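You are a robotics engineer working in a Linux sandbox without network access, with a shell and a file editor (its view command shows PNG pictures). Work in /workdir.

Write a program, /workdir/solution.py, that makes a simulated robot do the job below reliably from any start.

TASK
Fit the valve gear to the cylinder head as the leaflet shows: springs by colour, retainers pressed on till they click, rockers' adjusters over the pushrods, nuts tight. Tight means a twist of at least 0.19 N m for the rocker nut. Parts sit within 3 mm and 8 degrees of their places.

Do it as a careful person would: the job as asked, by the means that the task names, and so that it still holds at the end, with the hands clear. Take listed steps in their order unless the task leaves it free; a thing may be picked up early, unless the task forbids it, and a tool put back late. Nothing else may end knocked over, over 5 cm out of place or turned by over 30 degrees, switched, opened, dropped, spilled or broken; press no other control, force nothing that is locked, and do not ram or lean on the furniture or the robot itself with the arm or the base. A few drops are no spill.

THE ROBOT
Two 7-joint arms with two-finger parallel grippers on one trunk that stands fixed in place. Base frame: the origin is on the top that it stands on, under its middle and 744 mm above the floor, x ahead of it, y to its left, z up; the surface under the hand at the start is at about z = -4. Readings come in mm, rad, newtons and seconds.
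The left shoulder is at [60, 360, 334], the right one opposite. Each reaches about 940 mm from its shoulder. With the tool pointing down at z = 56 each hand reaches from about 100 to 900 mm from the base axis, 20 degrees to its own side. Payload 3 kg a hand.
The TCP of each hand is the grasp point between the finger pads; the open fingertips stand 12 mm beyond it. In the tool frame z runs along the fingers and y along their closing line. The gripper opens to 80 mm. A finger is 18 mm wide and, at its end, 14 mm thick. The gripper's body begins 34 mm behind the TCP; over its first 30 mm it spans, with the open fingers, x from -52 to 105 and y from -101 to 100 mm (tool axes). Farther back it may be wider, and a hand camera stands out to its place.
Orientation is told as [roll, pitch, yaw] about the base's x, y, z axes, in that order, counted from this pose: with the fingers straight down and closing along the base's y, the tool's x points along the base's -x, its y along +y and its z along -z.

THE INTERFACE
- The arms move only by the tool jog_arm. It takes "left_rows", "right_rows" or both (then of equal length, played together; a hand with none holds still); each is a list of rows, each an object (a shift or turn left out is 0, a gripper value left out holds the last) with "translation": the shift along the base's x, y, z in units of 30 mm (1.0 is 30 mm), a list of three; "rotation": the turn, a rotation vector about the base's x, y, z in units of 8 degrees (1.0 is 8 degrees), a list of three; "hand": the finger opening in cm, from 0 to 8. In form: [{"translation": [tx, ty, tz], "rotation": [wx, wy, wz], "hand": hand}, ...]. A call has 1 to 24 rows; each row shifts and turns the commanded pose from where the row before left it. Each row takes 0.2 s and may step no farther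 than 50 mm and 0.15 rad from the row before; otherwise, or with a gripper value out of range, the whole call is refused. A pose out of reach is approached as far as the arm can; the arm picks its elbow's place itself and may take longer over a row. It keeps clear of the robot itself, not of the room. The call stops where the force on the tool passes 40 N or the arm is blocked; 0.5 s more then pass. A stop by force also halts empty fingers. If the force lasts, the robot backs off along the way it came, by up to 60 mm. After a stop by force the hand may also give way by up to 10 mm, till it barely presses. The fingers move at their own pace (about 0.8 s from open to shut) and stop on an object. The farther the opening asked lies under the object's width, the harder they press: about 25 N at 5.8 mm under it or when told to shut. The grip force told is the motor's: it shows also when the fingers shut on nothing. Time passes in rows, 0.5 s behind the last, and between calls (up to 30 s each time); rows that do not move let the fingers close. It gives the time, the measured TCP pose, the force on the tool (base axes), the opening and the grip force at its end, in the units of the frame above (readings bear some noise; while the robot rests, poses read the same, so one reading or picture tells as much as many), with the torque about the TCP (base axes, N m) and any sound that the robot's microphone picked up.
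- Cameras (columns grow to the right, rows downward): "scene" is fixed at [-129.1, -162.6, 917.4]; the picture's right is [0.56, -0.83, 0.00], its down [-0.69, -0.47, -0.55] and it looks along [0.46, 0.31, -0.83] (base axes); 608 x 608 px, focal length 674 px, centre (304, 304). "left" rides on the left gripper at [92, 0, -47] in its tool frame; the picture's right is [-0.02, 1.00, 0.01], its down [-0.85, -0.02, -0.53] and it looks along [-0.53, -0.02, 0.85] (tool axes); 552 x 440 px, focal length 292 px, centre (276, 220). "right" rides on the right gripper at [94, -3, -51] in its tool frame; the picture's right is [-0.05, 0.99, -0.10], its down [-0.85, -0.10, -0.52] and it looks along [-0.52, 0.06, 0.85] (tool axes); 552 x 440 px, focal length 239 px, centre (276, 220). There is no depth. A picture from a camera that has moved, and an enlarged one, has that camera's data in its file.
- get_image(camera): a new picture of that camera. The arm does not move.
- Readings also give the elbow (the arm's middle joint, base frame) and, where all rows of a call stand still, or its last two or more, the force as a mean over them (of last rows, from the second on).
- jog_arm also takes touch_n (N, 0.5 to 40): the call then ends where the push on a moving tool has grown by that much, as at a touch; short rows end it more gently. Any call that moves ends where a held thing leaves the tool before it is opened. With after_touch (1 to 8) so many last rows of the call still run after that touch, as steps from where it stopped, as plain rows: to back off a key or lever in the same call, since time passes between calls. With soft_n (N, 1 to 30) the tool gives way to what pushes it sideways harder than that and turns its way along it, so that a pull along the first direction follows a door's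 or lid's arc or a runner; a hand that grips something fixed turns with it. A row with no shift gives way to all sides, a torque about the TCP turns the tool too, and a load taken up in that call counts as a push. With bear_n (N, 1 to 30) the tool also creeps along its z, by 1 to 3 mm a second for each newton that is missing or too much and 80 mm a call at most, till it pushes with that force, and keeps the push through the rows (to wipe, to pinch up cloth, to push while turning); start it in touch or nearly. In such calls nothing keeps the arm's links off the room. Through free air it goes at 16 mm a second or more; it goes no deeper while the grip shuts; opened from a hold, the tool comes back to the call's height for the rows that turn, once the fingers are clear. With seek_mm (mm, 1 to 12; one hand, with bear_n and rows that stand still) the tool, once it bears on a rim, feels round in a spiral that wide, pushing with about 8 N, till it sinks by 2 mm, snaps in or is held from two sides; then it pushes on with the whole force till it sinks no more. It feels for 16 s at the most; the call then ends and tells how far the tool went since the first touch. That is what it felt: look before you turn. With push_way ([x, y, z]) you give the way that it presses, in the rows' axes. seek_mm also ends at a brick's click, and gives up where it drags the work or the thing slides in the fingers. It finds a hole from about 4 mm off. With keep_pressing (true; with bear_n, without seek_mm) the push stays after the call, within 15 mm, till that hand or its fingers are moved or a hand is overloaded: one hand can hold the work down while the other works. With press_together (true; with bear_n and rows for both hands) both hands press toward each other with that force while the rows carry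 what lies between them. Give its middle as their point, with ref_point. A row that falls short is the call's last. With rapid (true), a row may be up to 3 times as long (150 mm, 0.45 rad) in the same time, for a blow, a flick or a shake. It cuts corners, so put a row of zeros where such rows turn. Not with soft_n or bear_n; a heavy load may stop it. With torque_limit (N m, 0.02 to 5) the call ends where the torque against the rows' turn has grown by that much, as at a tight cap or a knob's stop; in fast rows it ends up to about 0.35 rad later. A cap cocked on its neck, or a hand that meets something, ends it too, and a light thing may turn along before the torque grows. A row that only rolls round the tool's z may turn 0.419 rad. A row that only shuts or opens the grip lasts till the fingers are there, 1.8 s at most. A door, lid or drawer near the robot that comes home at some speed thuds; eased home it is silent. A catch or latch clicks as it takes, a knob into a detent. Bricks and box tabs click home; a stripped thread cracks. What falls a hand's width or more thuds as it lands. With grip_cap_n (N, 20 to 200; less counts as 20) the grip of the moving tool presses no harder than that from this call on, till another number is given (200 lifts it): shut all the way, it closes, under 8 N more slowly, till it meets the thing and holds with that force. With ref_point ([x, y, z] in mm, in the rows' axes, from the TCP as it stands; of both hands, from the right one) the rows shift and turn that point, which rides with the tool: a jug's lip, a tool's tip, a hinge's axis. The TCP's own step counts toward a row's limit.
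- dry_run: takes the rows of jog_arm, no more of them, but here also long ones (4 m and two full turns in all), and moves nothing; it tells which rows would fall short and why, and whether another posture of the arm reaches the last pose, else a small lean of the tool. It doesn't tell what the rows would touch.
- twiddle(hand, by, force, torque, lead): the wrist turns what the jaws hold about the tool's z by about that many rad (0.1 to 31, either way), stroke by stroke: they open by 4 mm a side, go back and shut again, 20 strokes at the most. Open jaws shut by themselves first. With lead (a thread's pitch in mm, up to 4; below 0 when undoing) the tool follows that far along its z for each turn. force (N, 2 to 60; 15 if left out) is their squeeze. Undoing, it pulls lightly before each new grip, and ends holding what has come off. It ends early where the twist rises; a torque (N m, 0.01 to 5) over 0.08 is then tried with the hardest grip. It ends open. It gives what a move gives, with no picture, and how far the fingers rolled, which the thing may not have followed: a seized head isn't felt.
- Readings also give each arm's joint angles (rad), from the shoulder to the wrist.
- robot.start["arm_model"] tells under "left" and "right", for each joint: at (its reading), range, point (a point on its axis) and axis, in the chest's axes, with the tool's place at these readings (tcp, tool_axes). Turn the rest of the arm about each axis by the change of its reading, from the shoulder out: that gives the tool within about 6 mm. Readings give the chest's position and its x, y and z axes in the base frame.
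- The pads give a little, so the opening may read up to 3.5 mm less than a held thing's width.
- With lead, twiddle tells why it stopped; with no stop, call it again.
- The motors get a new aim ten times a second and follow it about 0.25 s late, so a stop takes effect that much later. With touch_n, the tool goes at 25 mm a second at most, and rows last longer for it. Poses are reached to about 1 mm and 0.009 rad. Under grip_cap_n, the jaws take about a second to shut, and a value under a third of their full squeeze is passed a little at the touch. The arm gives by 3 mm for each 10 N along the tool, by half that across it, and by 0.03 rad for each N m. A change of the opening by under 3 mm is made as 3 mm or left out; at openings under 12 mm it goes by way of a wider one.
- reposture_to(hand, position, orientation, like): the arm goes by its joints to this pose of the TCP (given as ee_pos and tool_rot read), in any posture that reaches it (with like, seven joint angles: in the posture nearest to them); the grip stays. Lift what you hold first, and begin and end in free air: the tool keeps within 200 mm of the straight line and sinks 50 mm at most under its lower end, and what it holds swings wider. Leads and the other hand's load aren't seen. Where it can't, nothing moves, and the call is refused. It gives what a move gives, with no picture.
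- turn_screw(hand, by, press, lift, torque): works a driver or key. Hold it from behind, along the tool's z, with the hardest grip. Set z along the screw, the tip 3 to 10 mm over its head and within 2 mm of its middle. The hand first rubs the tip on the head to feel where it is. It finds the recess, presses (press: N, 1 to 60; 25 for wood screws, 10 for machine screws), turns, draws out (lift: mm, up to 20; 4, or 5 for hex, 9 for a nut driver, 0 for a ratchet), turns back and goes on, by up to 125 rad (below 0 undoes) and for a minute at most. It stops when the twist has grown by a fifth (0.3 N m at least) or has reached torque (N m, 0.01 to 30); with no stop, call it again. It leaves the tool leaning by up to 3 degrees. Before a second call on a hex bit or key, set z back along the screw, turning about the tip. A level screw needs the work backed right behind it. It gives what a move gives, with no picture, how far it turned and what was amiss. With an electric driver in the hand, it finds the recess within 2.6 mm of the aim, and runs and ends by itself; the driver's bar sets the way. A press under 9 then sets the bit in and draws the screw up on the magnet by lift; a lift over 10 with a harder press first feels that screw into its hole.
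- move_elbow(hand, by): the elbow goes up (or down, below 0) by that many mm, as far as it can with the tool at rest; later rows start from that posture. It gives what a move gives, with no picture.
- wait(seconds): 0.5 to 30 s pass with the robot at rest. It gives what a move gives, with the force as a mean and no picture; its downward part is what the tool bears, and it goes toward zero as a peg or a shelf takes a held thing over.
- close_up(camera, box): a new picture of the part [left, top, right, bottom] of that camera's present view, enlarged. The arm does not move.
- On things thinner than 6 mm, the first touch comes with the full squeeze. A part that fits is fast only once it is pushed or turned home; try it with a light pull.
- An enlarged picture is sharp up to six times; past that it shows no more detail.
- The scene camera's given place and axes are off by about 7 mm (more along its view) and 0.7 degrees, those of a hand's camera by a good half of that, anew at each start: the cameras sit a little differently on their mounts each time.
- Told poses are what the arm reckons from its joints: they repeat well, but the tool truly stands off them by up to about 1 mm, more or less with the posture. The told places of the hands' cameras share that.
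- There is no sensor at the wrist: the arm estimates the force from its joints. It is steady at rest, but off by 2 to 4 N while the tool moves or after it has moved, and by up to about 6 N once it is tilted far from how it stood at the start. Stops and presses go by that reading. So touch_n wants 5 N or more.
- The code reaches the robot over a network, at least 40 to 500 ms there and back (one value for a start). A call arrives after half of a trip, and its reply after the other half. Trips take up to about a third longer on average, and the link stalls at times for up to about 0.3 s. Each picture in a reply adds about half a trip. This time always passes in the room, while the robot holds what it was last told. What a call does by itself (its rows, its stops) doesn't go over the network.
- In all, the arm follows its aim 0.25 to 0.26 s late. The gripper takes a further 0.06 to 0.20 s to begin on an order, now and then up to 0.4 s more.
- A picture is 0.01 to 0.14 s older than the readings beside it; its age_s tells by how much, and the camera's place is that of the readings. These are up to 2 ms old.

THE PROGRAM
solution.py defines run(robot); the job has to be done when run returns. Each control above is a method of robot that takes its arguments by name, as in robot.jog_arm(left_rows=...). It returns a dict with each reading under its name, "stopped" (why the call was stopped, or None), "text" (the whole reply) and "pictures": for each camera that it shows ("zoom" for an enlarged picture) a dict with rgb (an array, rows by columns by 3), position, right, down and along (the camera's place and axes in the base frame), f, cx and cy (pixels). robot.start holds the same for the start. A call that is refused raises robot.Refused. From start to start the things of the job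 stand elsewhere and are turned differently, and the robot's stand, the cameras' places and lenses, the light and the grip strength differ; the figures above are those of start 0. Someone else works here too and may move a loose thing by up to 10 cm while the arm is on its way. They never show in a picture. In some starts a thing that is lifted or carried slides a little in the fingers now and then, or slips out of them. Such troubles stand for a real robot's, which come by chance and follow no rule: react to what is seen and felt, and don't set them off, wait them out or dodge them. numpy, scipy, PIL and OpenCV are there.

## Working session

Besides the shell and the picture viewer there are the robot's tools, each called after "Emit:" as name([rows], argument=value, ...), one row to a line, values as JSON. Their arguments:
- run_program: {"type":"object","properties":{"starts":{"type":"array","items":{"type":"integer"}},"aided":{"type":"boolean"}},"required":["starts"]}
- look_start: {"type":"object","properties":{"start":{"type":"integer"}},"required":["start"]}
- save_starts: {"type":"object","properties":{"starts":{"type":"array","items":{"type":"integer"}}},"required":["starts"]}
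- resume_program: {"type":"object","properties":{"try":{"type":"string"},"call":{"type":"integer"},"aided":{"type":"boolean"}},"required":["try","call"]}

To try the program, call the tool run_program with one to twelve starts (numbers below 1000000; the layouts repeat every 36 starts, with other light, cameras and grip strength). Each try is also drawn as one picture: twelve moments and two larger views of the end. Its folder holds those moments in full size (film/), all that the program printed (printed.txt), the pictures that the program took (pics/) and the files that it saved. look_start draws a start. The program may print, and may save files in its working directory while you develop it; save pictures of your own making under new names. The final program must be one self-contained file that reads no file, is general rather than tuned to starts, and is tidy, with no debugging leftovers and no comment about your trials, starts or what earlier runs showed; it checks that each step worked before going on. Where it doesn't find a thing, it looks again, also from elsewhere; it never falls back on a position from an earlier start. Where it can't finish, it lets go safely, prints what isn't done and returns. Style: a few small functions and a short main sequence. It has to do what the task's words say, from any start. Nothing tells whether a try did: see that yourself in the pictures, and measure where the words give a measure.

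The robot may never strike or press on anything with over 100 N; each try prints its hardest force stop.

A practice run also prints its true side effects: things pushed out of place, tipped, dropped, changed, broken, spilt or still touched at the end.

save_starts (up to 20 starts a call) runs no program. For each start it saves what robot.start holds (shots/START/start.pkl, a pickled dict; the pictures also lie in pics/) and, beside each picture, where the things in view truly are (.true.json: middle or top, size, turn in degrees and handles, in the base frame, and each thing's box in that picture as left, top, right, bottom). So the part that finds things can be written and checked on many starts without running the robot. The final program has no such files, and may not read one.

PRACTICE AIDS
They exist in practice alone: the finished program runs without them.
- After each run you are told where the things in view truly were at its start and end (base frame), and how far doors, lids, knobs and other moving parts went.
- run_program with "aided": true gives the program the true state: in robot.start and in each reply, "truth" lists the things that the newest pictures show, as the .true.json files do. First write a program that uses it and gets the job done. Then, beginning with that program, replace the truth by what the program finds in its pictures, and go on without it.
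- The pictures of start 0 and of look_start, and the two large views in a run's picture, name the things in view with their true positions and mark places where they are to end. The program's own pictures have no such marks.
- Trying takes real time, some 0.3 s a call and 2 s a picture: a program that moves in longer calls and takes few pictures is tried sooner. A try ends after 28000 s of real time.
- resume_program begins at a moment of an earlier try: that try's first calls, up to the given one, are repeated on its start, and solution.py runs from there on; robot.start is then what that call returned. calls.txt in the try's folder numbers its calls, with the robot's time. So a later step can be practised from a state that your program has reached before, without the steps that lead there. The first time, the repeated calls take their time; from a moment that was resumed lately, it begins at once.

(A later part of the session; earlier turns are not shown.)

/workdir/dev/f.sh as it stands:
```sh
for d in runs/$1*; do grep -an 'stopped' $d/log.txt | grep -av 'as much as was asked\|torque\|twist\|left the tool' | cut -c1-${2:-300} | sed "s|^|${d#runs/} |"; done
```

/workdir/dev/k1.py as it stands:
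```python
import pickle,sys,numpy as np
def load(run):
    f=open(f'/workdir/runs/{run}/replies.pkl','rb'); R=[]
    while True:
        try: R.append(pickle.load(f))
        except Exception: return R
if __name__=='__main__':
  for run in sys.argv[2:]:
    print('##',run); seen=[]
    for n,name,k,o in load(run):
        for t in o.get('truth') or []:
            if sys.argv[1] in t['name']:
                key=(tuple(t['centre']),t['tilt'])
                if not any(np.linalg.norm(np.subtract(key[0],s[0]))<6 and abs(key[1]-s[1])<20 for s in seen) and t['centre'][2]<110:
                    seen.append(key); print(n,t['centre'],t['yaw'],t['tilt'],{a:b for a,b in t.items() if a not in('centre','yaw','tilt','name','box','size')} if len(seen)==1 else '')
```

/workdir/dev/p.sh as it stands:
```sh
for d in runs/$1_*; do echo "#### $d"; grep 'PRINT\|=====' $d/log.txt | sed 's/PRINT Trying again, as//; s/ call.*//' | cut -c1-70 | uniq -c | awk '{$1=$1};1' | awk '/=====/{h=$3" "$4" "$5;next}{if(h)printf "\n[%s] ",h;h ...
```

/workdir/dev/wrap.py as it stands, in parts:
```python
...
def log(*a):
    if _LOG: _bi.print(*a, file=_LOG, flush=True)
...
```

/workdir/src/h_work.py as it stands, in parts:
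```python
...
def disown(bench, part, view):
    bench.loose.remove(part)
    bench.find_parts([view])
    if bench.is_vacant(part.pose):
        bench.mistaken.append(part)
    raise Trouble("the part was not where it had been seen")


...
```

Emit:
run_program(starts=[46,40,42,45,51,54,55,56], aided=true)

```text
start 46: the program ran to its end; ended at 4485 s after 2152 calls; force stops 1, the hardest at 43 N; side effects: head rod3 was dropped, not set down; picture: runs/046_start46/film.png
truly, at the start (base frame, mm): cylinder head middle [264.0, 85.0, 69.0], turned -88.0 degrees; red valve spring middle [268.0, 323.0, 26.0], turned 6.0 degrees; pushrod middle [384.0, 236.0, 49.0], turned 6.0 degrees; rocker arm middle [293.0, -161.0, 20.0], turned 8.0 degrees; blue valve spring middle [291.0, 383.0, 26.0], turned 97.0 degrees; pushrod middle [371.0, 287.0, 49.0], turned 138.0 degrees; rocker arm middle [152.0, -2.0, 10.0], turned 147.0 degrees; blue valve spring middle [294.0, 454.0, 26.0], turned 67.0 degrees; pushrod middle [358.0, 338.0, 49.0], turned -81.0 degrees; rocker arm middle [369.0, -162.0, 20.0], turned -173.0 degrees; red valve spring middle [277.0, 254.0, 26.0], turned 4.0 degrees; pushrod middle [344.0, 388.0, 49.0], turned 150.0 degrees; rocker arm middle [324.0, -305.0, 11.0], turned 16.0 degrees; rocker nut middle [197.0, -113.0, 18.0], turned -1.0 degrees; spring retainer middle [174.0, 390.0, 13.0], turned 153.0 degrees; rocker nut middle [248.0, -130.0, 18.0], turned 13.0 degrees
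truly, at the end (base frame, mm): cylinder head middle [264.0, 86.0, 69.0], turned -88.0 degrees; red valve spring middle [227.0, 166.0, 74.0], turned -28.0 degrees; pushrod middle [297.0, 59.0, 68.0], turned -156.0 degrees; rocker arm middle [265.0, 3.0, 110.0], turned -89.0 degrees; blue valve spring middle [229.0, 58.0, 74.0], turned -133.0 degrees; pushrod middle [295.0, 113.0, 68.0], turned -9.0 degrees; rocker arm middle [263.0, 59.0, 110.0], turned -88.0 degrees; blue valve spring middle [228.0, 112.0, 74.0], turned -80.0 degrees; pushrod middle [294.0, 168.0, 68.0], turned -12.0 degrees; rocker arm middle [261.0, 167.0, 110.0], turned -89.0 degrees; red valve spring middle [231.0, 3.0, 74.0], turned -14.0 degrees; pushrod middle [359.0, 390.0, 66.0], turned 150.0 degrees; rocker arm middle [261.0, 113.0, 110.0], turned -88.0 degrees; spring retainer middle [228.0, 112.0, 97.0], turned -34.0 degrees; rocker nut middle [264.0, 58.0, 126.0], turned 119.0 degrees; spring retainer middle [230.0, 57.0, 97.0], turned -1.0 degrees
FAIL pushrod 4 dev cap: Trying again, as no free way was found.

start 40: the program ran to its end; ended at 3151 s after 1696 calls; force stops 1, the hardest at 40 N; side effects: none; picture: runs/046_start40/film.png
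truly, at the start (base frame, mm): cylinder head middle [293.0, 71.0, 65.0], turned -91.0 degrees; red valve spring middle [371.0, 294.0, 25.0], turned 93.0 degrees; pushrod middle [426.0, 372.0, 47.0], turned 158.0 degrees; rocker arm middle [426.0, 15.0, 20.0], turned -46.0 degrees; blue valve spring middle [342.0, 427.0, 25.0], turned -131.0 degrees; pushrod middle [426.0, 323.0, 47.0], turned -129.0 degrees; rocker arm middle [388.0, -172.0, 20.0], turned 113.0 degrees; blue valve spring middle [347.0, 228.0, 25.0], turned -13.0 degrees; pushrod middle [427.0, 274.0, 47.0], turned -3.0 degrees; rocker arm middle [177.0, -234.0, 8.0], turned 6.0 degrees; red valve spring middle [341.0, 333.0, 25.0], turned -156.0 degrees; pushrod middle [428.0, 225.0, 47.0], turned 107.0 degrees; rocker arm middle [349.0, -351.0, 8.0], turned -67.0 degrees; spring retainer middle [250.0, 520.0, 2.0], turned -10.0 degrees; rocker nut middle [214.0, -73.0, 17.0], turned 103.0 degrees; spring retainer middle [269.0, 374.0, 13.0], turned 41.0 degrees
truly, at the end (base frame, mm): cylinder head middle [293.0, 72.0, 65.0], turned -91.0 degrees; red valve spring middle [261.0, 149.0, 70.0], turned 87.0 degrees; pushrod middle [322.0, 46.0, 64.0], turned 19.0 degrees; rocker arm middle [292.0, 97.0, 104.0], turned -91.0 degrees; blue valve spring middle [259.0, 47.0, 70.0], turned -141.0 degrees; pushrod middle [323.0, 96.0, 64.0], turned 113.0 degrees; rocker arm middle [293.0, 148.0, 104.0], turned -92.0 degrees; blue valve spring middle [260.0, 98.0, 70.0], turned 114.0 degrees; pushrod middle [325.0, 147.0, 64.0], turned 83.0 degrees; rocker arm middle [291.0, 46.0, 104.0], turned -91.0 degrees; red valve spring middle [258.0, -4.0, 70.0], turned 177.0 degrees; pushrod middle [321.0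, -5.0, 64.0], turned 61.0 degrees; rocker arm middle [289.0, -5.0, 104.0], turned -91.0 degrees; spring retainer middle [259.0, 47.0, 91.0], turned 101.0 degrees; rocker nut middle [300.0, 74.0, 66.0], turned -1.0 degrees; spring retainer middle [258.0, -4.0, 91.0], turned -99.0 degrees
FAIL nut 4 dev cap: Trying again, as no free way was found.

start 42: the program ran to its end; ended at 2771 s after 1289 calls; force stops 0; side effects: none; picture: runs/046_start42/film.png
truly, at the start (base frame, mm): cylinder head middle [283.0, -123.0, 70.0], turned -76.0 degrees; red valve spring middle [240.0, 240.0, 26.0], turned 5.0 degrees; pushrod middle [321.0, 103.0, 50.0], turned -27.0 degrees; rocker arm middle [397.0, -329.0, 20.0], turned -116.0 degrees; blue valve spring middle [252.0, 116.0, 26.0], turned -137.0 degrees; pushrod middle [322.0, 157.0, 50.0], turned -64.0 degrees; rocker arm middle [531.0, -345.0, 10.0], turned -56.0 degrees; blue valve spring middle [364.0, 1.0, 26.0], turned -136.0 degrees; pushrod middle [323.0, 211.0, 50.0], turned 51.0 degrees; rocker arm middle [423.0, -391.0, 20.0], turned 100.0 degrees; red valve spring middle [259.0, 161.0, 26.0], turned 103.0 degrees; pushrod middle [324.0, 265.0, 50.0], turned 165.0 degrees; rocker arm middle [511.0, -430.0, 20.0], turned 95.0 degrees; spring retainer middle [119.0, 142.0, 12.0], turned -115.0 degrees; rocker nut middle [267.0, -292.0, 17.0], turned 59.0 degrees; spring retainer middle [189.0, 154.0, 12.0], turned -129.0 degrees
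truly, at the end (base frame, mm): cylinder head middle [284.0, -124.0, 70.0], turned -76.0 degrees; red valve spring middle [229.0, -51.0, 75.0], turned -10.0 degrees; pushrod middle [296.0, -35.0, 69.0], turned -62.0 degrees; rocker arm middle [263.0, -43.0, 113.0], turned -76.0 degrees; blue valve spring middle [255.0, -160.0, 75.0], turned -162.0 degrees; pushrod middle [309.0, -89.0, 69.0], turned -149.0 degrees; rocker arm middle [288.0, -152.0, 113.0], turned -76.0 degrees; blue valve spring middle [242.0, -105.0, 75.0], turned 44.0 degrees; pushrod middle [336.0, -197.0, 69.0], turned -38.0 degrees; rocker arm middle [276.0, -97.0, 113.0], turned -77.0 degrees; red valve spring middle [268.0, -214.0, 75.0], turned 134.0 degrees; pushrod middle [323.0, -143.0, 69.0], turned -117.0 degrees; rocker arm middle [302.0, -206.0, 113.0], turned -76.0 degrees; spring retainer middle [229.0, -51.0, 99.0], turned 135.0 degrees; rocker nut middle [289.0, -151.0, 129.0], turned -63.0 degrees; spring retainer middle [256.0, -160.0, 99.0], turned 13.0 degrees

start 45: the program ran to its end; ended at 2961 s after 1331 calls; force stops 0; side effects: none; picture: runs/046_start45/film.png
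truly, at the start (base frame, mm): cylinder head middle [308.0, -119.0, 69.0], turned -80.0 degrees; red valve spring middle [296.0, 116.0, 25.0], turned 48.0 degrees; pushrod middle [394.0, 94.0, 48.0], turned 68.0 degrees; rocker arm middle [430.0, -158.0, 19.0], turned 169.0 degrees; blue valve spring middle [287.0, 241.0, 25.0], turned 139.0 degrees; pushrod middle [374.0, 143.0, 48.0], turned 78.0 degrees; rocker arm middle [239.0, -453.0, 6.0], turned 69.0 degrees; blue valve spring middle [300.0, 174.0, 25.0], turned -23.0 degrees; pushrod middle [355.0, 193.0, 48.0], turned -137.0 degrees; rocker arm middle [487.0, -432.0, 19.0], turned -103.0 degrees; pushrod middle [336.0, 242.0, 48.0], turned 51.0 degrees; rocker arm middle [506.0, -367.0, 19.0], turned 31.0 degrees; spring retainer middle [204.0, 220.0, 12.0], turned -104.0 degrees; rocker nut middle [319.0, -299.0, 17.0], turned 71.0 degrees; spring retainer middle [206.0, 162.0, 12.0], turned -135.0 degrees; rocker nut middle [257.0, -301.0, 17.0], turned 168.0 degrees
truly, at the end (base frame, mm): cylinder head middle [309.0, -120.0, 69.0], turned -80.0 degrees; red valve spring middle [287.0, -207.0, 74.0], turned 62.0 degrees; pushrod middle [346.0, -142.0, 68.0], turned -50.0 degrees; rocker arm middle [312.0, -148.0, 110.0], turned -81.0 degrees; blue valve spring middle [278.0, -153.0, 74.0], turned 32.0 degrees; rocker arm middle [320.0, -203.0, 110.0], turned -80.0 degrees; blue valve spring middle [269.0, -99.0, 74.0], turned -52.0 degrees; pushrod middle [336.0, -88.0, 68.0], turned 127.0 degrees; red valve spring middle [259.0, -44.0, 74.0], turned 159.0 degrees; rocker arm middle [302.0, -94.0, 110.0], turned -81.0 degrees; spring retainer middle [269.0, -99.0, 97.0], turned 144.0 degrees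; rocker nut middle [303.0, -93.0, 127.0], turned 122.0 degrees; spring retainer middle [288.0, -208.0, 97.0], turned -58.0 degrees; rocker nut middle [312.0, -148.0, 127.0], turned 144.0 degrees; spring retainer middle [278.0, -153.0, 97.0], turned -1.0 degrees; rocker nut middle [321.0, -202.0, 127.0], turned -105.0 degrees

start 51: the program ran to its end; ended at 4802 s after 2009 calls; force stops 0; side effects: none; picture: runs/046_start51/film.png
truly, at the start (base frame, mm): cylinder head middle [318.0, -65.0, 70.0], turned -81.0 degrees; red valve spring middle [321.0, 119.0, 27.0], turned -51.0 degrees; pushrod middle [397.0, 120.0, 50.0], turned -119.0 degrees; rocker arm middle [555.0, -357.0, 8.0], turned 2.0 degrees; blue valve spring middle [311.0, 285.0, 27.0], turned 158.0 degrees; pushrod middle [391.0, 172.0, 50.0], turned 143.0 degrees; rocker arm middle [448.0, -430.0, 21.0], turned 53.0 degrees; blue valve spring middle [343.0, 153.0, 27.0], turned 65.0 degrees; pushrod middle [384.0, 224.0, 50.0], turned 94.0 degrees; rocker arm middle [447.0, -231.0, 21.0], turned -163.0 degrees; red valve spring middle [315.0, 220.0, 27.0], turned 45.0 degrees; pushrod middle [377.0, 276.0, 50.0], turned -81.0 degrees; rocker arm middle [290.0, -355.0, 21.0], turned -13.0 degrees; rocker nut middle [279.0, -277.0, 19.0], turned -160.0 degrees; rocker nut middle [325.0, -277.0, 19.0], turned 35.0 degrees; rocker nut middle [348.0, -351.0, 19.0], turned 9.0 degrees
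truly, at the end (base frame, mm): cylinder head middle [320.0, -66.0, 70.0], turned -81.0 degrees; red valve spring middle [272.0, 9.0, 75.0], turned -90.0 degrees; rocker arm middle [323.0, -93.0, 112.0], turned -81.0 degrees; blue valve spring middle [280.0, -45.0, 75.0], turned 169.0 degrees; pushrod middle [339.0, 20.0, 69.0], turned 45.0 degrees; rocker arm middle [315.0, -40.0, 112.0], turned -82.0 degrees; blue valve spring middle [289.0, -99.0, 75.0], turned 51.0 degrees; pushrod middle [347.0, -34.0, 69.0], turned -10.0 degrees; rocker arm middle [305.0, 15.0, 112.0], turned -81.0 degrees; red valve spring middle [298.0, -153.0, 75.0], turned 37.0 degrees; pushrod middle [356.0, -88.0, 69.0], turned 167.0 degrees; rocker arm middle [331.0, -147.0, 112.0], turned -82.0 degrees; spring retainer middle [299.0, -153.0, 98.0], turned -138.0 degrees; rocker nut middle [314.0, -39.0, 128.0], turned -117.0 degrees; spring retainer middle [272.0, 9.0, 98.0], turned -153.0 degrees; rocker nut middle [305.0, 15.0, 128.0], turned -177.0 degrees
FAIL pushrod 4 dev cap: Trying again, as no free way was found.

start 54: the program ran to its end; ended at 2800 s after 1232 calls; force stops 0; side effects: none; picture: runs/046_start54/film.png
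truly, at the start (base frame, mm): cylinder head middle [301.0, 81.0, 65.0], turned -99.0 degrees; red valve spring middle [347.0, 230.0, 24.0], turned -41.0 degrees; pushrod middle [415.0, 230.0, 46.0], turned -49.0 degrees; rocker arm middle [430.0, 109.0, 18.0], turned -27.0 degrees; blue valve spring middle [335.0, 446.0, 24.0], turned 10.0 degrees; pushrod middle [417.0, 279.0, 46.0], turned 143.0 degrees; rocker arm middle [296.0, -217.0, 18.0], turned 37.0 degrees; blue valve spring middle [350.0, 293.0, 24.0], turned -144.0 degrees; pushrod middle [420.0, 329.0, 46.0], turned -159.0 degrees; rocker arm middle [186.0, -56.0, 18.0], turned 50.0 degrees; red valve spring middle [373.0, 362.0, 24.0], turned 176.0 degrees; pushrod middle [422.0, 379.0, 46.0], turned -56.0 degrees; rocker arm middle [349.0, -139.0, 18.0], turned -58.0 degrees; spring retainer middle [229.0, 532.0, 0.0], turned -134.0 degrees; rocker nut middle [255.0, -70.0, 16.0], turned 5.0 degrees; spring retainer middle [236.0, 405.0, 12.0], turned 28.0 degrees
truly, at the end (base frame, mm): cylinder head middle [301.0, 81.0, 65.0], turned -99.0 degrees; red valve spring middle [279.0, 163.0, 70.0], turned 74.0 degrees; pushrod middle [343.0, 153.0, 64.0], turned -143.0 degrees; rocker arm middle [286.0, 5.0, 104.0], turned -99.0 degrees; blue valve spring middle [263.0, 60.0, 70.0], turned -168.0 degrees; pushrod middle [319.0, -1.0, 64.0], turned -152.0 degrees; rocker arm middle [304.0, 107.0, 104.0], turned -99.0 degrees; blue valve spring middle [272.0, 112.0, 70.0], turned -171.0 degrees; pushrod middle [327.0, 50.0, 64.0], turned 61.0 degrees; rocker arm middle [294.0, 55.0, 104.0], turned -100.0 degrees; red valve spring middle [255.0, 10.0, 70.0], turned -176.0 degrees; pushrod middle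 [335.0, 102.0, 64.0], turned -175.0 degrees; rocker arm middle [311.0, 158.0, 104.0], turned -99.0 degrees; spring retainer middle [264.0, 61.0, 91.0], turned -179.0 degrees; rocker nut middle [295.0, 56.0, 120.0], turned -62.0 degrees; spring retainer middle [256.0, 9.0, 91.0], turned 25.0 degrees

start 55: the program ran to its end; ended at 2483 s after 1240 calls; force stops 0; side effects: none; picture: runs/046_start55/film.png
truly, at the start (base frame, mm): cylinder head middle [312.0, 39.0, 65.0], turned -98.0 degrees; red valve spring middle [370.0, 251.0, 27.0], turned 124.0 degrees; pushrod middle [415.0, 236.0, 48.0], turned 131.0 degrees; rocker arm middle [418.0, -3.0, 22.0], turned -104.0 degrees; blue valve spring middle [384.0, 344.0, 27.0], turned 147.0 degrees; pushrod middle [441.0, 275.0, 48.0], turned 101.0 degrees; rocker arm middle [379.0, -211.0, 22.0], turned 97.0 degrees; blue valve spring middle [414.0, 402.0, 27.0], turned -165.0 degrees; pushrod middle [468.0, 313.0, 48.0], turned 157.0 degrees; rocker arm middle [304.0, -350.0, 22.0], turned -51.0 degrees; red valve spring middle [350.0, 176.0, 27.0], turned -115.0 degrees; pushrod middle [494.0, 352.0, 48.0], turned 49.0 degrees; rocker arm middle [439.0, -342.0, 12.0], turned 86.0 degrees; spring retainer middle [271.0, 419.0, 15.0], turned -14.0 degrees; rocker nut middle [198.0, -83.0, 19.0], turned -147.0 degrees; spring retainer middle [310.0, 366.0, 15.0], turned -67.0 degrees
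truly, at the end (base frame, mm): cylinder head middle [315.0, 37.0, 65.0], turned -99.0 degrees; red valve spring middle [294.0, 114.0, 70.0], turned 150.0 degrees; pushrod middle [340.0, 9.0, 65.0], turned -51.0 degrees; rocker arm middle [317.0, 62.0, 103.0], turned -99.0 degrees; blue valve spring middle [279.0, 18.0, 70.0], turned -174.0 degrees; pushrod middle [354.0, 105.0, 65.0], turned 14.0 degrees; rocker arm middle [324.0, 110.0, 103.0], turned -99.0 degrees; blue valve spring middle [287.0, 66.0, 70.0], turned -91.0 degrees; pushrod middle [347.0, 57.0, 65.0], turned 78.0 degrees; rocker arm middle [302.0, -35.0, 103.0], turned -99.0 degrees; red valve spring middle [272.0, -31.0, 70.0], turned -18.0 degrees; pushrod middle [332.0, -40.0, 65.0], turned -92.0 degrees; rocker arm middle [310.0, 13.0, 103.0], turned -99.0 degrees; spring retainer middle [273.0, -31.0, 91.0], turned -61.0 degrees; rocker nut middle [310.0, 13.0, 117.0], turned 160.0 degrees; spring retainer middle [280.0, 18.0, 91.0], turned 76.0 degrees

start 56: the program ran to its end; ended at 2610 s after 1282 calls; force stops 1, the hardest at 40 N; side effects: none; picture: runs/046_start56/film.png
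truly, at the start (base frame, mm): cylinder head middle [301.0, -85.0, 63.0], turned -88.0 degrees; red valve spring middle [358.0, 90.0, 24.0], turned -134.0 degrees; pushrod middle [411.0, 101.0, 45.0], turned 157.0 degrees; rocker arm middle [342.0, -291.0, 19.0], turned -118.0 degrees; blue valve spring middle [330.0, 261.0, 24.0], turned 122.0 degrees; pushrod middle [401.0, 148.0, 45.0], turned 41.0 degrees; rocker arm middle [449.0, -439.0, 19.0], turned 92.0 degrees; blue valve spring middle [323.0, 174.0, 24.0], turned 70.0 degrees; pushrod middle [391.0, 194.0, 45.0], turned -126.0 degrees; rocker arm middle [468.0, -354.0, 19.0], turned 149.0 degrees; red valve spring middle [336.0, 212.0, 24.0], turned 135.0 degrees; pushrod middle [381.0, 240.0, 45.0], turned -76.0 degrees; rocker arm middle [399.0, -140.0, 19.0], turned 157.0 degrees; spring retainer middle [283.0, 241.0, 13.0], turned -158.0 degrees; rocker nut middle [294.0, -243.0, 17.0], turned 176.0 degrees; spring retainer middle [220.0, 218.0, 13.0], turned -23.0 degrees
truly, at the end (base frame, mm): cylinder head middle [303.0, -84.0, 63.0], turned -88.0 degrees; red valve spring middle [269.0, -12.0, 68.0], turned -135.0 degrees; pushrod middle [333.0, -107.0, 62.0], turned 151.0 degrees; rocker arm middle [298.0, -10.0, 100.0], turned -88.0 degrees; blue valve spring middle [272.0, -109.0, 68.0], turned 112.0 degrees; pushrod middle [329.0, -9.0, 62.0], turned -58.0 degrees; rocker arm middle [303.0, -108.0, 100.0], turned -89.0 degrees; blue valve spring middle [270.0, -60.0, 68.0], turned 47.0 degrees; pushrod middle [331.0, -58.0, 62.0], turned 127.0 degrees; rocker arm middle [300.0, -59.0, 100.0], turned -88.0 degrees; red valve spring middle [274.0, -159.0, 68.0], turned 134.0 degrees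; pushrod middle [334.0, -156.0, 62.0], turned 170.0 degrees; rocker arm middle [305.0, -157.0, 100.0], turned -88.0 degrees; spring retainer middle [269.0, -11.0, 88.0], turned 170.0 degrees; rocker nut middle [299.0, -10.0, 115.0], turned 174.0 degrees; spring retainer middle [270.0, -60.0, 88.0], turned -53.0 degrees
```

```bash
cd /workdir; sh dev/p.sh 046 2>&1 | sed 's/1 PRINT CHAOS \([a-z ]*\) \[[^]]*\] 1 the part slipped out of the fingers./CHAOS/g; s/the part was not where it had been seen/notseen/g; s/stopped in row[^;]*left the tool; the [a-z]*/SLIP/g' | cut -c1-220; sh dev/f.sh 046 | sed -E 's/stops so far.*limit at/ =>/; s/\(the readings.*//' | cut -c1-170; for s in 46 40 42 45 51 54 55 56; do echo "## $s"; awk '/===== pushrod 1/,/===== rocker 1/' runs/046_start$s/log.txt | grep -a 'PICK.*lean [01].[1-9]\|CHAOS\|^found push\|DRAG' | uniq | head -6 | cut -c1-130; done
```

```text
#### runs/046_start40
[pushrod 1 ] CHAOS 
[pushrod 4 ] 1 notseen. 
[nut 1 ] CHAOS CHAOS 
[nut 3 ] 1 the part was not on its seat. 
[nut 4 ] 2 notseen. 3 no free way was found. 2 notseen. 3 no free way was found. 1 PRINT FAIL 
#### runs/046_start42
[blue spring 2] 1 notseen. 
[red spring 4] 1 the part slipped out of the fingers. 
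[retainer 1 ] CHAOS 
[pushrod 1 ] CHAOS 
[pushrod 3 ] CHAOS 
[pushrod 4 ] 1 notseen. 
#### runs/046_start45
[blue spring 3] CHAOS CHAOS 1 the part lies otherwise than planned. 2 stopped in row 9 (right hand): the force on the tool changed by as mu 1 notseen. 
[retainer 1 ] CHAOS 
[pushrod 1 ] CHAOS 
[rocker 3 ] 1 the fingers met something. 
[rocker 4 ] 1 notseen. 1 SLIP 
#### runs/046_start46
[retainer 3 ] 1 the place was out of reach. 1 SLIP 1 notseen. 
[pushrod 1 ] 1 the part slipped out of the fingers. CHAOS 
[pushrod 2 ] CHAOS 
[pushrod 3 ] 1 notseen. 
[pushrod 4 ] 6 no free way was found. 1 PRINT FAIL 
[rocker 2 ] CHAOS CHAOS 1 the left arm fell short. 1 SLIP 2 notseen. 
[rocker 3 ] 1 the grip missed. 1 notseen. 1 the left arm fell short. 
#### runs/046_start51
[red spring 1] CHAOS 
[pushrod 1 ] CHAOS CHAOS 
[pushrod 4 ] 2 notseen. 1 SLIP 6 no free way was found. 1 PRINT FAIL 
[rocker 3 ] 1 the part slipped out of the fingers. 1 SLIP 
[rocker 4 ] 1 notseen. CHAOS 1 notseen. CHAOS 
[nut 1 ] 1 the place was out of reach. 
#### runs/046_start54
[pushrod 1 ] CHAOS 
[pushrod 3 ] 1 notseen. 
[pushrod 4 ] 1 notseen. 
[rocker 4 ] 2 the fingers met something. 
[nut 3 ] CHAOS 
#### runs/046_start55
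[pushrod 1 ] CHAOS 
[pushrod 3 ] CHAOS 
[rocker 1 ] CHAOS 
[rocker 4 ] CHAOS 1 notseen. 1 the part lies otherwise than planned. 
#### runs/046_start56
[retainer 2 ] 1 notseen. 
[pushrod 1 ] CHAOS 
[rocker 1 ] CHAOS CHAOS 
[rocker 4 ] 1 the fingers met something. 
[nut 4 ] CHAOS 1 SLIP 
046_start40 1121:  #655 jog r t=1205.4 {'touch_n': 6} [292.6, 97.4, 110.5] [-0.002, 0.066, 3.114] F[0.9, 0.7, 0.2] Tz0.13 g19.1/30.9  => 40 N 
046_start46 2753:  #1721 jog l t=3286.9 {'touch_n': 6} [265.0, 3.5, 116.2] [0.0, 0.068, -3.112] F[-0.2, -1.3, 1.6] Tz0.0 g20.6/33.4  => 43 N 
046_start56 1743:  #1071 jog r t=2145.7 {'touch_n': 6} [301.0, -110.1, 135.7] [0.0, 0.002, -2.576] F[-0.5, -0.5, -0.1] Tz0.04 g16.1/0.0  => 40 N 
## 46
found pushrod [378.4  348.2    4.34] 0.61
PRINT CHAOS pushrod [384. 237. 170.]
found pushrod [343.5  373.13  51.1 ] 0.6
PRINT CHAOS pushrod [360. 390. 191.]
found pushrod [371.88 286.01  42.77] 0.54
found pushrod [384.41 235.86  48.32] 0.6
## 40
PRINT CHAOS pushrod [427. 226. 141.]
found pushrod [429.75 237.77  39.8 ] 0.52
found pushrod [427.74 225.41  45.54] 0.72
## 42
PRINT CHAOS pushrod [321. 103. 163.]
found pushrod [320.74  97.81  42.31] 0.58
PRINT CHAOS pushrod [322. 211. 186.]
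found pushrod [311.4  379.69   4.97] 0.6
PICK pushrod 4 right [311.4  379.69   4.97] lean 1.48 hand z [-0.11 -0.27  0.96] gap 48 held [ 23.43   0.   -15.7 ] 1.18
found pushrod [323.33 210.77  48.28] 0.5
## 45
PRINT CHAOS pushrod [375. 143. 213.]
found pushrod [374.56 142.39  45.79] 0.6
## 51
PRINT CHAOS pushrod [396. 119. 194.]
found pushrod [396.66 116.44  51.68] 0.69
PRINT CHAOS pushrod [380. 119. 214.]
found pushrod [345.96 115.16  15.64] 0.52
PICK pushrod 4 left [345.96 115.16  15.64] lean 1.53 hand z [0.07 0.01 1.  ] gap 25 held [-24.79  -0.    -8.43] 1.54
found pushrod [ 464.31 -289.61   51.55] 0.41
## 54
PRINT CHAOS pushrod [417. 279. 186.]
found pushrod [419.69 275.24  38.65] 0.75
found pushrod [523.19 253.41   6.16] 0.49
PICK pushrod 4 left [523.19 253.41   6.16] lean 1.56 hand z [-0.15  0.03  0.99] gap 45 held [ 23.27  -0.   -12.05] 1.41
found pushrod [417.22 278.82  45.08] 0.58
## 55
PRINT CHAOS pushrod [414. 235. 182.]
found pushrod [413.91 235.19  47.4 ] 0.62
PRINT CHAOS pushrod [380. 352. 198.]
found pushrod [379.94 351.73  42.09] 0.65
## 56
PRINT CHAOS pushrod [411. 102. 172.]
found pushrod [411.86  98.43  40.29] 0.73
```

```bash
cd /workdir; cat > dev/s.sh <<'E'
awk "/===== $2/,/===== $3/" runs/$1/log.txt | grep -av '^  #.*\(get_image\|rep \|dry\)\|^head\|^twist\|^NUT\|^ranked\|^   [a-z]' | sed -E 's/stopped in row ([0-9]*)[^:]*: (.{25}).*/STOP \1 \2/; s/t=[0-9.]* //; s/Tz[-0-9.]* //; s/stops so far[^N]*N//' | cut -c1-${4:-170}
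E
sh dev/s.sh 046_start40 'nut 3' 'nut 4' | head -60
```

```text
===== nut 3 call 968 t 1935.4
  #969 jog l  [291.8, 97.5, 182.9] [0.0, -0.002, -0.016] F[-1.9, -1.5, 2.9] g37.4/0.0 
  #970 jog l  [292.5, 97.2, 200.6] [-0.002, -0.002, -0.016] F[-2.7, -0.1, 1.7] g37.4/0.0 
PICK nut 3 left [214.76 -71.05  10.08] lean 0.0 hand z [0. 0. 1.] gap 37 held [  0.     0.   -11.51] 0.0
  #971 jog l  [292.5, 97.2, 200.4] [0.0, -0.002, -0.016] F[-2.6, -0.1, 1.7] g37.4/0.0 
  #972 jog l  [227.6, -28.8, 201.4] [0.005, -0.002, 0.286] F[-1.4, 0.6, 1.8] g37.4/0.1 
  #976 jog l  [214.4, -71.6, 201.0] [-0.002, -0.002, 0.29] F[-1.8, 0.1, -0.1] g37.4/0.0 
     TRUE ([213.0, -73.0, 17.0], 106.0, 0)
recheck nut [214.76 -71.05  10.08] [215.7  -72.44  10.78] 0.0 0.82
  #978 jog l {'touch_n': 12} [215.0, -71.0, 54.2] [-0.002, -0.002, 0.29] F[-1.4, -1.2, 1.5] g37.4/0.0 
     TRUE ([213.0, -73.0, 17.0], 106.0, 0)
near [215.52 -72.44  11.18] 0.0 0.49 0.68 q [ 1.14  0.33  0.07  2.52 -0.09  0.29  1.58]
grounded [215.52 -72.44  11.18]
  #980 jog l  [215.4, -71.9, 46.8] [-0.002, -0.002, 0.281] F[-1.3, -0.6, 1.8] g37.4/0.0 
  #981 jog l {'touch_n': 7} [215.8, -72.3, 27.6] [-0.002, -0.002, 0.281] F[0.2, -0.2, 2.3] g37.4/0.0 
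  #982 jog l {'touch_n': 6} [215.8, -72.7, 22.8] [-0.002, -0.002, 0.281] F[-0.1, -1.2, 2.4] g37.4/0.0 
  #983 jog l  [215.8, -72.7, 23.0] [-0.002, 0.007, 0.281] F[0.1, -0.6, 3.2] g23.8/31.2 
gap 23.8 24.6 24.6 [ 0.28 -0.26  0.31]
  #984 jog l  [216.1, -72.0, 54.9] [-0.002, 0.007, 0.281] F[-2.3, 0.5, 1.5] g23.8/31.1 
  #985 jog l  [227.9, -29.1, 201.4] [0.005, 0.0, 0.279] F[-1.7, 0.3, -0.3] g23.8/30.9 
     TRUE ([226.0, -30.0, 196.0], 106.0, 1)
held [ -1.05  -0.01 -17.57] [-0.02 -0.    1.  ] [0.23 0.33]
INSERT nut 3 left [291.82  45.6  136.87]
  #987 jog l  [291.6, 45.9, 201.6] [0.005, 0.0, -0.806] F[-1.2, -0.7, 2.0] g23.8/31.1 
  #989 jog l  [291.9, 45.0, 201.2] [0.0, 0.019, -0.813] F[-1.5, 0.0, 1.1] g23.8/31.2 
     TRUE ([290.0, 47.0, 196.0], 44.0, 1)
held [ -1.19   0.01 -17.46] [-0.03  0.    1.  ] [0.28 0.28]
  #991 jog l {'touch_n': 12} [292.1, 44.8, 157.2] [0.0, 0.019, -0.813] F[-1.4, 0.3, 1.4] g23.8/30.9 
     TRUE ([290.0, 47.0, 151.0], 44.0, 1)
held [ -1.54   0.04 -17.29] [-0.02 -0.    1.  ] [0.38 0.38]
  #993 jog l  [292.2, 45.1, 152.3] [0.002, 0.019, -0.813] F[-2.5, 0.0, 2.6] g23.8/31.2 
  #994 jog l {'touch_n': 6} [291.6, 44.5, 135.1] [0.002, 0.019, -0.813] F[-1.9, -1.0, 0.7] g23.8/31.0 
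short [-0.43 -0.64 -1.47]
     TRUE ([290.0, 46.0, 130.0], 44.0, 1)
held [ -1.12   0.05 -20.3 ] [0.02 0.   1.  ] [0.26 0.26]
miss [-0.12 -0.9  -4.49] q [ 1.11 -0.05 -0.18  2.74 -0.02  0.47  0.14]
  #996 twi l {'by': 3.2, 'lead': 1.1713868220203378, 'torque': 0.1} [290.7, 45.8, 135.6] [0.0, -0.026, 2.269] F[0.2, -1.1, 1.1] g38.0/0.0  fingers rolled: 3.194 strokes: 
  #997 jog l  [291.0, 46.3, 135.8] [0.0, 0.026, -0.803] F[-2.4, -0.9, 0.9] g38.0/0.0 
  #998 jog l {'touch_n': 12} [290.4, 47.2, 133.3] [0.007, 0.001, -0.81] F[-2.9, -1.2, 1.9] g38.0/0.0 
  #999 twi l {'by': 3.2, 'lead': 1.1713868220203378, 'torque': 0.1} [288.8, 47.5, 132.7] [-0.007, -0.002, 2.267] F[-1.3, -0.4, 1.3] g14.2/0.1  fingers rolled: 3.194 strok
  #1000 jog l  [289.3, 48.0, 132.5] [0.012, 0.0, -0.803] F[-1.5, -1.5, 2.5] g14.2/0.0 
  #1001 jog l {'touch_n': 12} [290.8, 46.0, 132.4] [0.004, 0.004, -0.81] F[-1.8, 0.0, 2.5] g14.2/0.1 
  #1002 twi l {'by': 3.2, 'lead': 1.1713868220203378, 'torque': 0.1} [290.9, 46.5, 132.6] [0.0, 0.0, 2.272] F[-2.0, 0.3, 2.1] g14.2/0.0  fingers rolled: 3.194 strokes: 2
  #1003 jog l  [291.4, 46.8, 132.6] [0.0, 0.0, -0.803] F[-1.1, 0.6, 2.3] g14.2/0.0 
  #1004 jog l {'touch_n': 12} [291.4, 46.8, 132.6] [0.0, 0.002, -0.812] F[-1.1, 0.6, 2.2] g14.2/0.0 
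  #1005 twi l {'by': 3.2, 'lead': 1.1713868220203378, 'torque': 0.1} [291.0, 46.4, 133.0] [0.0, -0.002, 2.273] F[-1.2, -0.5, 0.4] g14.2/0.1  fingers rolled: 3.194 strokes
  #1006 jog l  [290.9, 46.4, 132.8] [0.0, 0.0, -0.808] F[-2.5, 1.3, 1.5] g14.2/0.1 
  #1007 jog l {'touch_n': 12} [290.9, 46.4, 132.8] [-0.002, 0.0, -0.815] F[-2.2, 1.3, 1.6] g14.2/0.2 
  #1008 twi l {'by': 3.2, 'lead': 1.1713868220203378, 'torque': 0.1} [290.7, 46.8, 132.7] [-0.002, 0.0, 2.269] F[-0.7, -0.7, 2.5] g14.2/0.0  fingers rolled: 3.194 strokes
  #1009 jog l  [290.3, 47.1, 132.6] [0.005, 0.0, -0.803] F[-2.3, 0.9, 1.7] g14.2/0.1 
  #1010 jog l {'touch_n': 12} [290.3, 45.9, 132.6] [0.005, 0.0, -0.81] F[-3.0, 0.6, 1.4] g14.2/0.0 
  #1011 twi l {'by': 3.2, 'lead': 1.1713868220203378, 'torque': 0.1} [291.2, 46.2, 132.7] [-0.002, 0.002, 2.798] F[-1.5, -0.6, 1.4] g13.9/0.0  fingers rolled: 2.618 strok
  #1012 jog l  [291.0, 46.4, 154.6] [-0.002, 0.002, 2.798] F[-1.9, -0.5, 1.3] g13.9/0.1 
  #1013 jog l  [291.0, 46.7, 159.7] [-0.002, 0.002, 2.798] F[-2.5, -0.4, 0.8] g13.9/0.1 
  #1014 jog l  [291.2, 46.2, 159.8] [-0.002, 0.0, -0.808] F[-1.5, -0.2, 0.1] g13.9/0.0 
     TRUE ([300.0, 74.0, 66.0], -1.0, 90)
confirm nut 3 [-1.12 -0.15  5.63] [-0.01  0.    1.  ] 0.28
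  #1016 jog l  [291.2, 46.5, 161.2] [-0.002, 0.0, -0.813] F[-2.2, -0.9, -0.4] g13.9/0.0 
  #1017 jog l  [291.2, 46.5, 161.2] [-0.002, 0.0, -0.813] F[-2.2, -0.9, -0.5] g17.1/0.0 
  #1018 jog l  [291.2, 46.5, 161.2] [-0.002, 0.0, -0.813] F[-2.2, -1.0, -0.5] g17.1/0.0 
```

```bash
cd /workdir; sh dev/s.sh 046_start51 'pushrod 4' 'rocker 1' | grep -av 'jog [lr]  .*g0.0' | head -64; python3 dev/k1.py pushrod 046_start51 | tail -8
```

```text
===== pushrod 4 call 505 t 1098.4
  #506 jog l  [354.7, -88.0, 214.0] [0.003, 0.005, -2.986] F[0.5, -1.1, -0.7] g19.6/0.0
  #507 jog l  [350.0, 47.4, 213.8] [0.004, 0.002, -2.988] F[1.3, -1.2, -0.2] g19.6/0.0
drag? 195.4 inf
PICK pushrod 4 left [345.96 115.16  15.64] lean 1.53 hand z [0.07 0.01 1.  ] gap 25 held [-24.79  -0.    -8.43] 1.54
  #508 jog l  [350.0, 46.8, 213.7] [-0.002, 0.002, -2.988] F[1.8, -1.3, -0.3] g24.6/0.1
  #509 jog l  [372.5, 118.5, 213.8] [-0.002, 0.002, 0.11] F[0.7, -1.2, -1.7] g24.6/0.2
  #511 jog l  [371.0, 118.4, 213.9] [0.0, 0.066, 0.105] F[0.5, -2.2, -1.0] g24.6/0.2
     TRUE ([334.0, 114.0, 15.0], -83.0, 90)
recheck pushrod [345.96 115.16  15.64] [346.33 114.81  14.95] 1.53 0.35
settled [345.03 115.35   6.51] 1.56 0.47
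  #513 jog l {'touch_n': 12} [370.7, 119.0, 46.3] [0.002, 0.068, 0.133] F[2.0, -1.1, 1.0] g24.6/0.0
     TRUE ([334.0, 114.0, 15.0], -83.0, 90)
near [344.42 115.87   6.93] 1.57 0.33 0.41 q [0.5  0.26 0.14 2.69 0.04 0.24 0.73]
grounded [338.71 114.89  15.03]
  #515 jog l  [364.3, 117.8, 47.4] [0.002, 0.068, 0.105] F[2.1, -2.2, 0.2] g24.6/0.0
  #516 jog l {'touch_n': 7} [364.4, 117.9, 28.7] [0.002, 0.068, 0.107] F[2.1, -1.5, 0.3] g24.6/0.0
  #517 jog l {'touch_n': 6} [364.3, 118.0, 23.1] [0.002, 0.07, 0.107] F[2.1, -0.8, 0.1] g24.6/0.0
  #518 jog l  [364.3, 117.9, 23.2] [-0.002, 0.073, 0.105] F[0.1, -0.5, 1.5] g11.5/36.0
gap 11.5 12.7 12.7 [0.4  0.36 0.35]
  #519 jog l  [363.9, 118.1, 55.0] [-0.001, 0.071, 0.107] F[1.3, -0.9, -1.7] g11.5/35.6
  #520 jog l  [363.8, 117.9, 214.1] [-0.002, 0.002, 0.105] F[1.7, -0.8, -2.6] g11.5/35.7
     TRUE ([333.0, 115.0, 204.0], -81.0, 94)
held [-25.57  -0.03 -10.75] [1.   0.   0.02] [0.5 0.5]
SET DOWN pushrod 4 [ 441.97 -107.98   36.54] 0.85
  #522 jog l  [365.8, 60.3, 213.7] [0.0, 0.0, -2.093] F[0.3, -0.8, -0.8] g11.5/36.1
  #524 jog l  [435.7, -119.2, 213.6] [0.005, -0.702, -2.094] F[0.7, -1.9, -3.8] g11.5/36.2
     TRUE ([444.0, -104.0, 187.0], 175.0, 134)
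held [-25.91  -0.12  -9.73] [1.   0.   0.01] [0.41 0.41]
spot 0.0 0.0
  #526 jog l {'touch_n': 12} [436.0, -119.3, 76.1] [0.004, -0.702, -2.093] F[0.2, -1.9, -0.7] g11.5/36.4
  #527 jog l {'touch_n': 5} [436.3, -119.7, 63.9] [-0.003, -0.702, -2.094] F[1.4, -2.6, -1.0] g11.5/35.5 STOP 9 the force on the tool cha
  #528 jog l  [436.3, -119.9, 64.0] [-0.003, -0.702, -2.094] F[1.4, -2.6, -0.3] g21.6/0.0
  #529 jog l  [443.1, -107.1, 105.2] [-0.003, -0.702, -2.094] F[1.6, -2.8, -2.7] g21.6/0.0
     TRUE ([436.0, -117.0, 16.0], 149.0, 90)
  #531 jog l  [435.7, -119.0, 213.9] [-0.003, -0.7, -2.094] F[2.7, -2.9, -1.2] g21.6/0.3
     TRUE ([436.0, -117.0, 16.0], 149.0, 90)
rests [ 442.81 -107.81   21.13] 1.55 0.35
found pushrod [ 464.31 -289.61   51.55] 0.41
  #533 jog l  [365.6, 60.6, 214.2] [0.002, -0.002, -2.091] F[2.2, -3.0, -0.1] g21.6/0.1
PICK pushrod 4 left [ 464.31 -289.61   51.55] lean 0.0 hand z [0. 0. 1.] gap 25 held [  0.     0.   -30.91] 0.0
  #534 jog l  [365.6, 60.5, 214.1] [0.0, -0.002, -2.091] F[2.3, -2.8, -0.1] g24.6/0.1
  #535 jog l  [358.8, 51.3, 213.9] [0.002, 0.007, -1.677] F[0.1, 0.0, -0.3] g24.6/0.1
  #537 jog l  [463.8, -290.0, 214.6] [-0.003, 0.002, -1.679] F[-0.1, -0.7, 0.4] g24.6/0.0
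     TRUE ([436.0, -117.0, 16.0], 149.0, 90)
recheck pushrod [ 464.31 -289.61   51.55] [ 464.31 -289.55   51.5 ] 0.0 0.01
PRINT Trying again, as the part was not where it had been seen.
  #539 jog l  [463.6, -289.7, 214.5] [-0.002, -0.002, -1.679] F[1.0, -1.3, 0.4] g24.6/0.0
  #540 jog l  [358.5, 52.1, 213.7] [0.002, -0.003, -1.679] F[2.1, -0.7, 0.0] g24.6/0.1
     TRUE ([337.0, 21.0, 69.0], 46.0, 0)
found pushrod [ 506.25 -237.24   37.31] 0.56
PICK pushrod 4 left [ 506.25 -237.24   37.31] lean 0.0 hand z [0. 0. 1.] gap 25 held [ -0.     0.   -30.91] 0.0
  #542 jog l  [358.8, 51.6, 213.6] [0.0, 0.0, -1.679] F[1.4, -0.7, -0.4] g24.6/0.1
  #543 jog l  [359.6, 61.7, 213.7] [0.0, -0.002, -1.836] F[0.4, -1.8, -1.4] g24.6/0.1
  #545 jog l  [506.2, -237.8, 213.3] [-0.003, 0.0, -1.834] F[1.0, -1.3, -1.5] g24.6/0.0
     TRUE ([436.0, -117.0, 16.0], 149.0, 90)
recheck pushrod [ 506.25 -237.24   37.31] [ 507.46 -236.08   36.68] 0.0 0.05
found pushrod [ 436.99 -116.82   16.42] 0.52
PRINT Trying again, as the part was not where it had been seen.
  #547 jog l  [506.2, -237.5, 213.6] [0.0, -0.002, -1.834] F[0.6, -0.7, -0.8] g24.6/0.0
  #548 jog l  [359.7, 61.8, 213.6] [0.002, -0.002, -1.834] F[1.3, -1.6, 0.2] g24.6/0.1
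PICK pushrod 4 left [ 436.99 -116.82   16.42] lean 1.53 hand z [0.23 0.18 0.96] gap 47 held [-23.12  -0.   -15.47] 1.22
  #549 jog l  [359.8, 61.0, 214.0] [0.0, 0.0, -1.834] F[1.7, -1.7, -1.2] g46.5/0.0
  #550 jog l  [366.0, 61.3, 214.0] [0.002, 0.0, 0.663] F[0.1, -0.6, 0.6] g46.5/0.1
527 [444.0, -104.0, 37.0] 174.0 133 
528 [436.0, -117.0, 16.0] 149.0 90 
560 [436.0, -119.0, 47.0] 134.0 90 
561 [468.0, -93.0, 15.0] 131.0 90 
577 [470.0, -93.0, 47.0] 113.0 90 
584 [248.0, 162.0, 66.0] 126.0 134 
585 [249.0, 162.0, 48.0] 126.0 135 
586 [234.0, 154.0, 16.0] 119.0 90 
```

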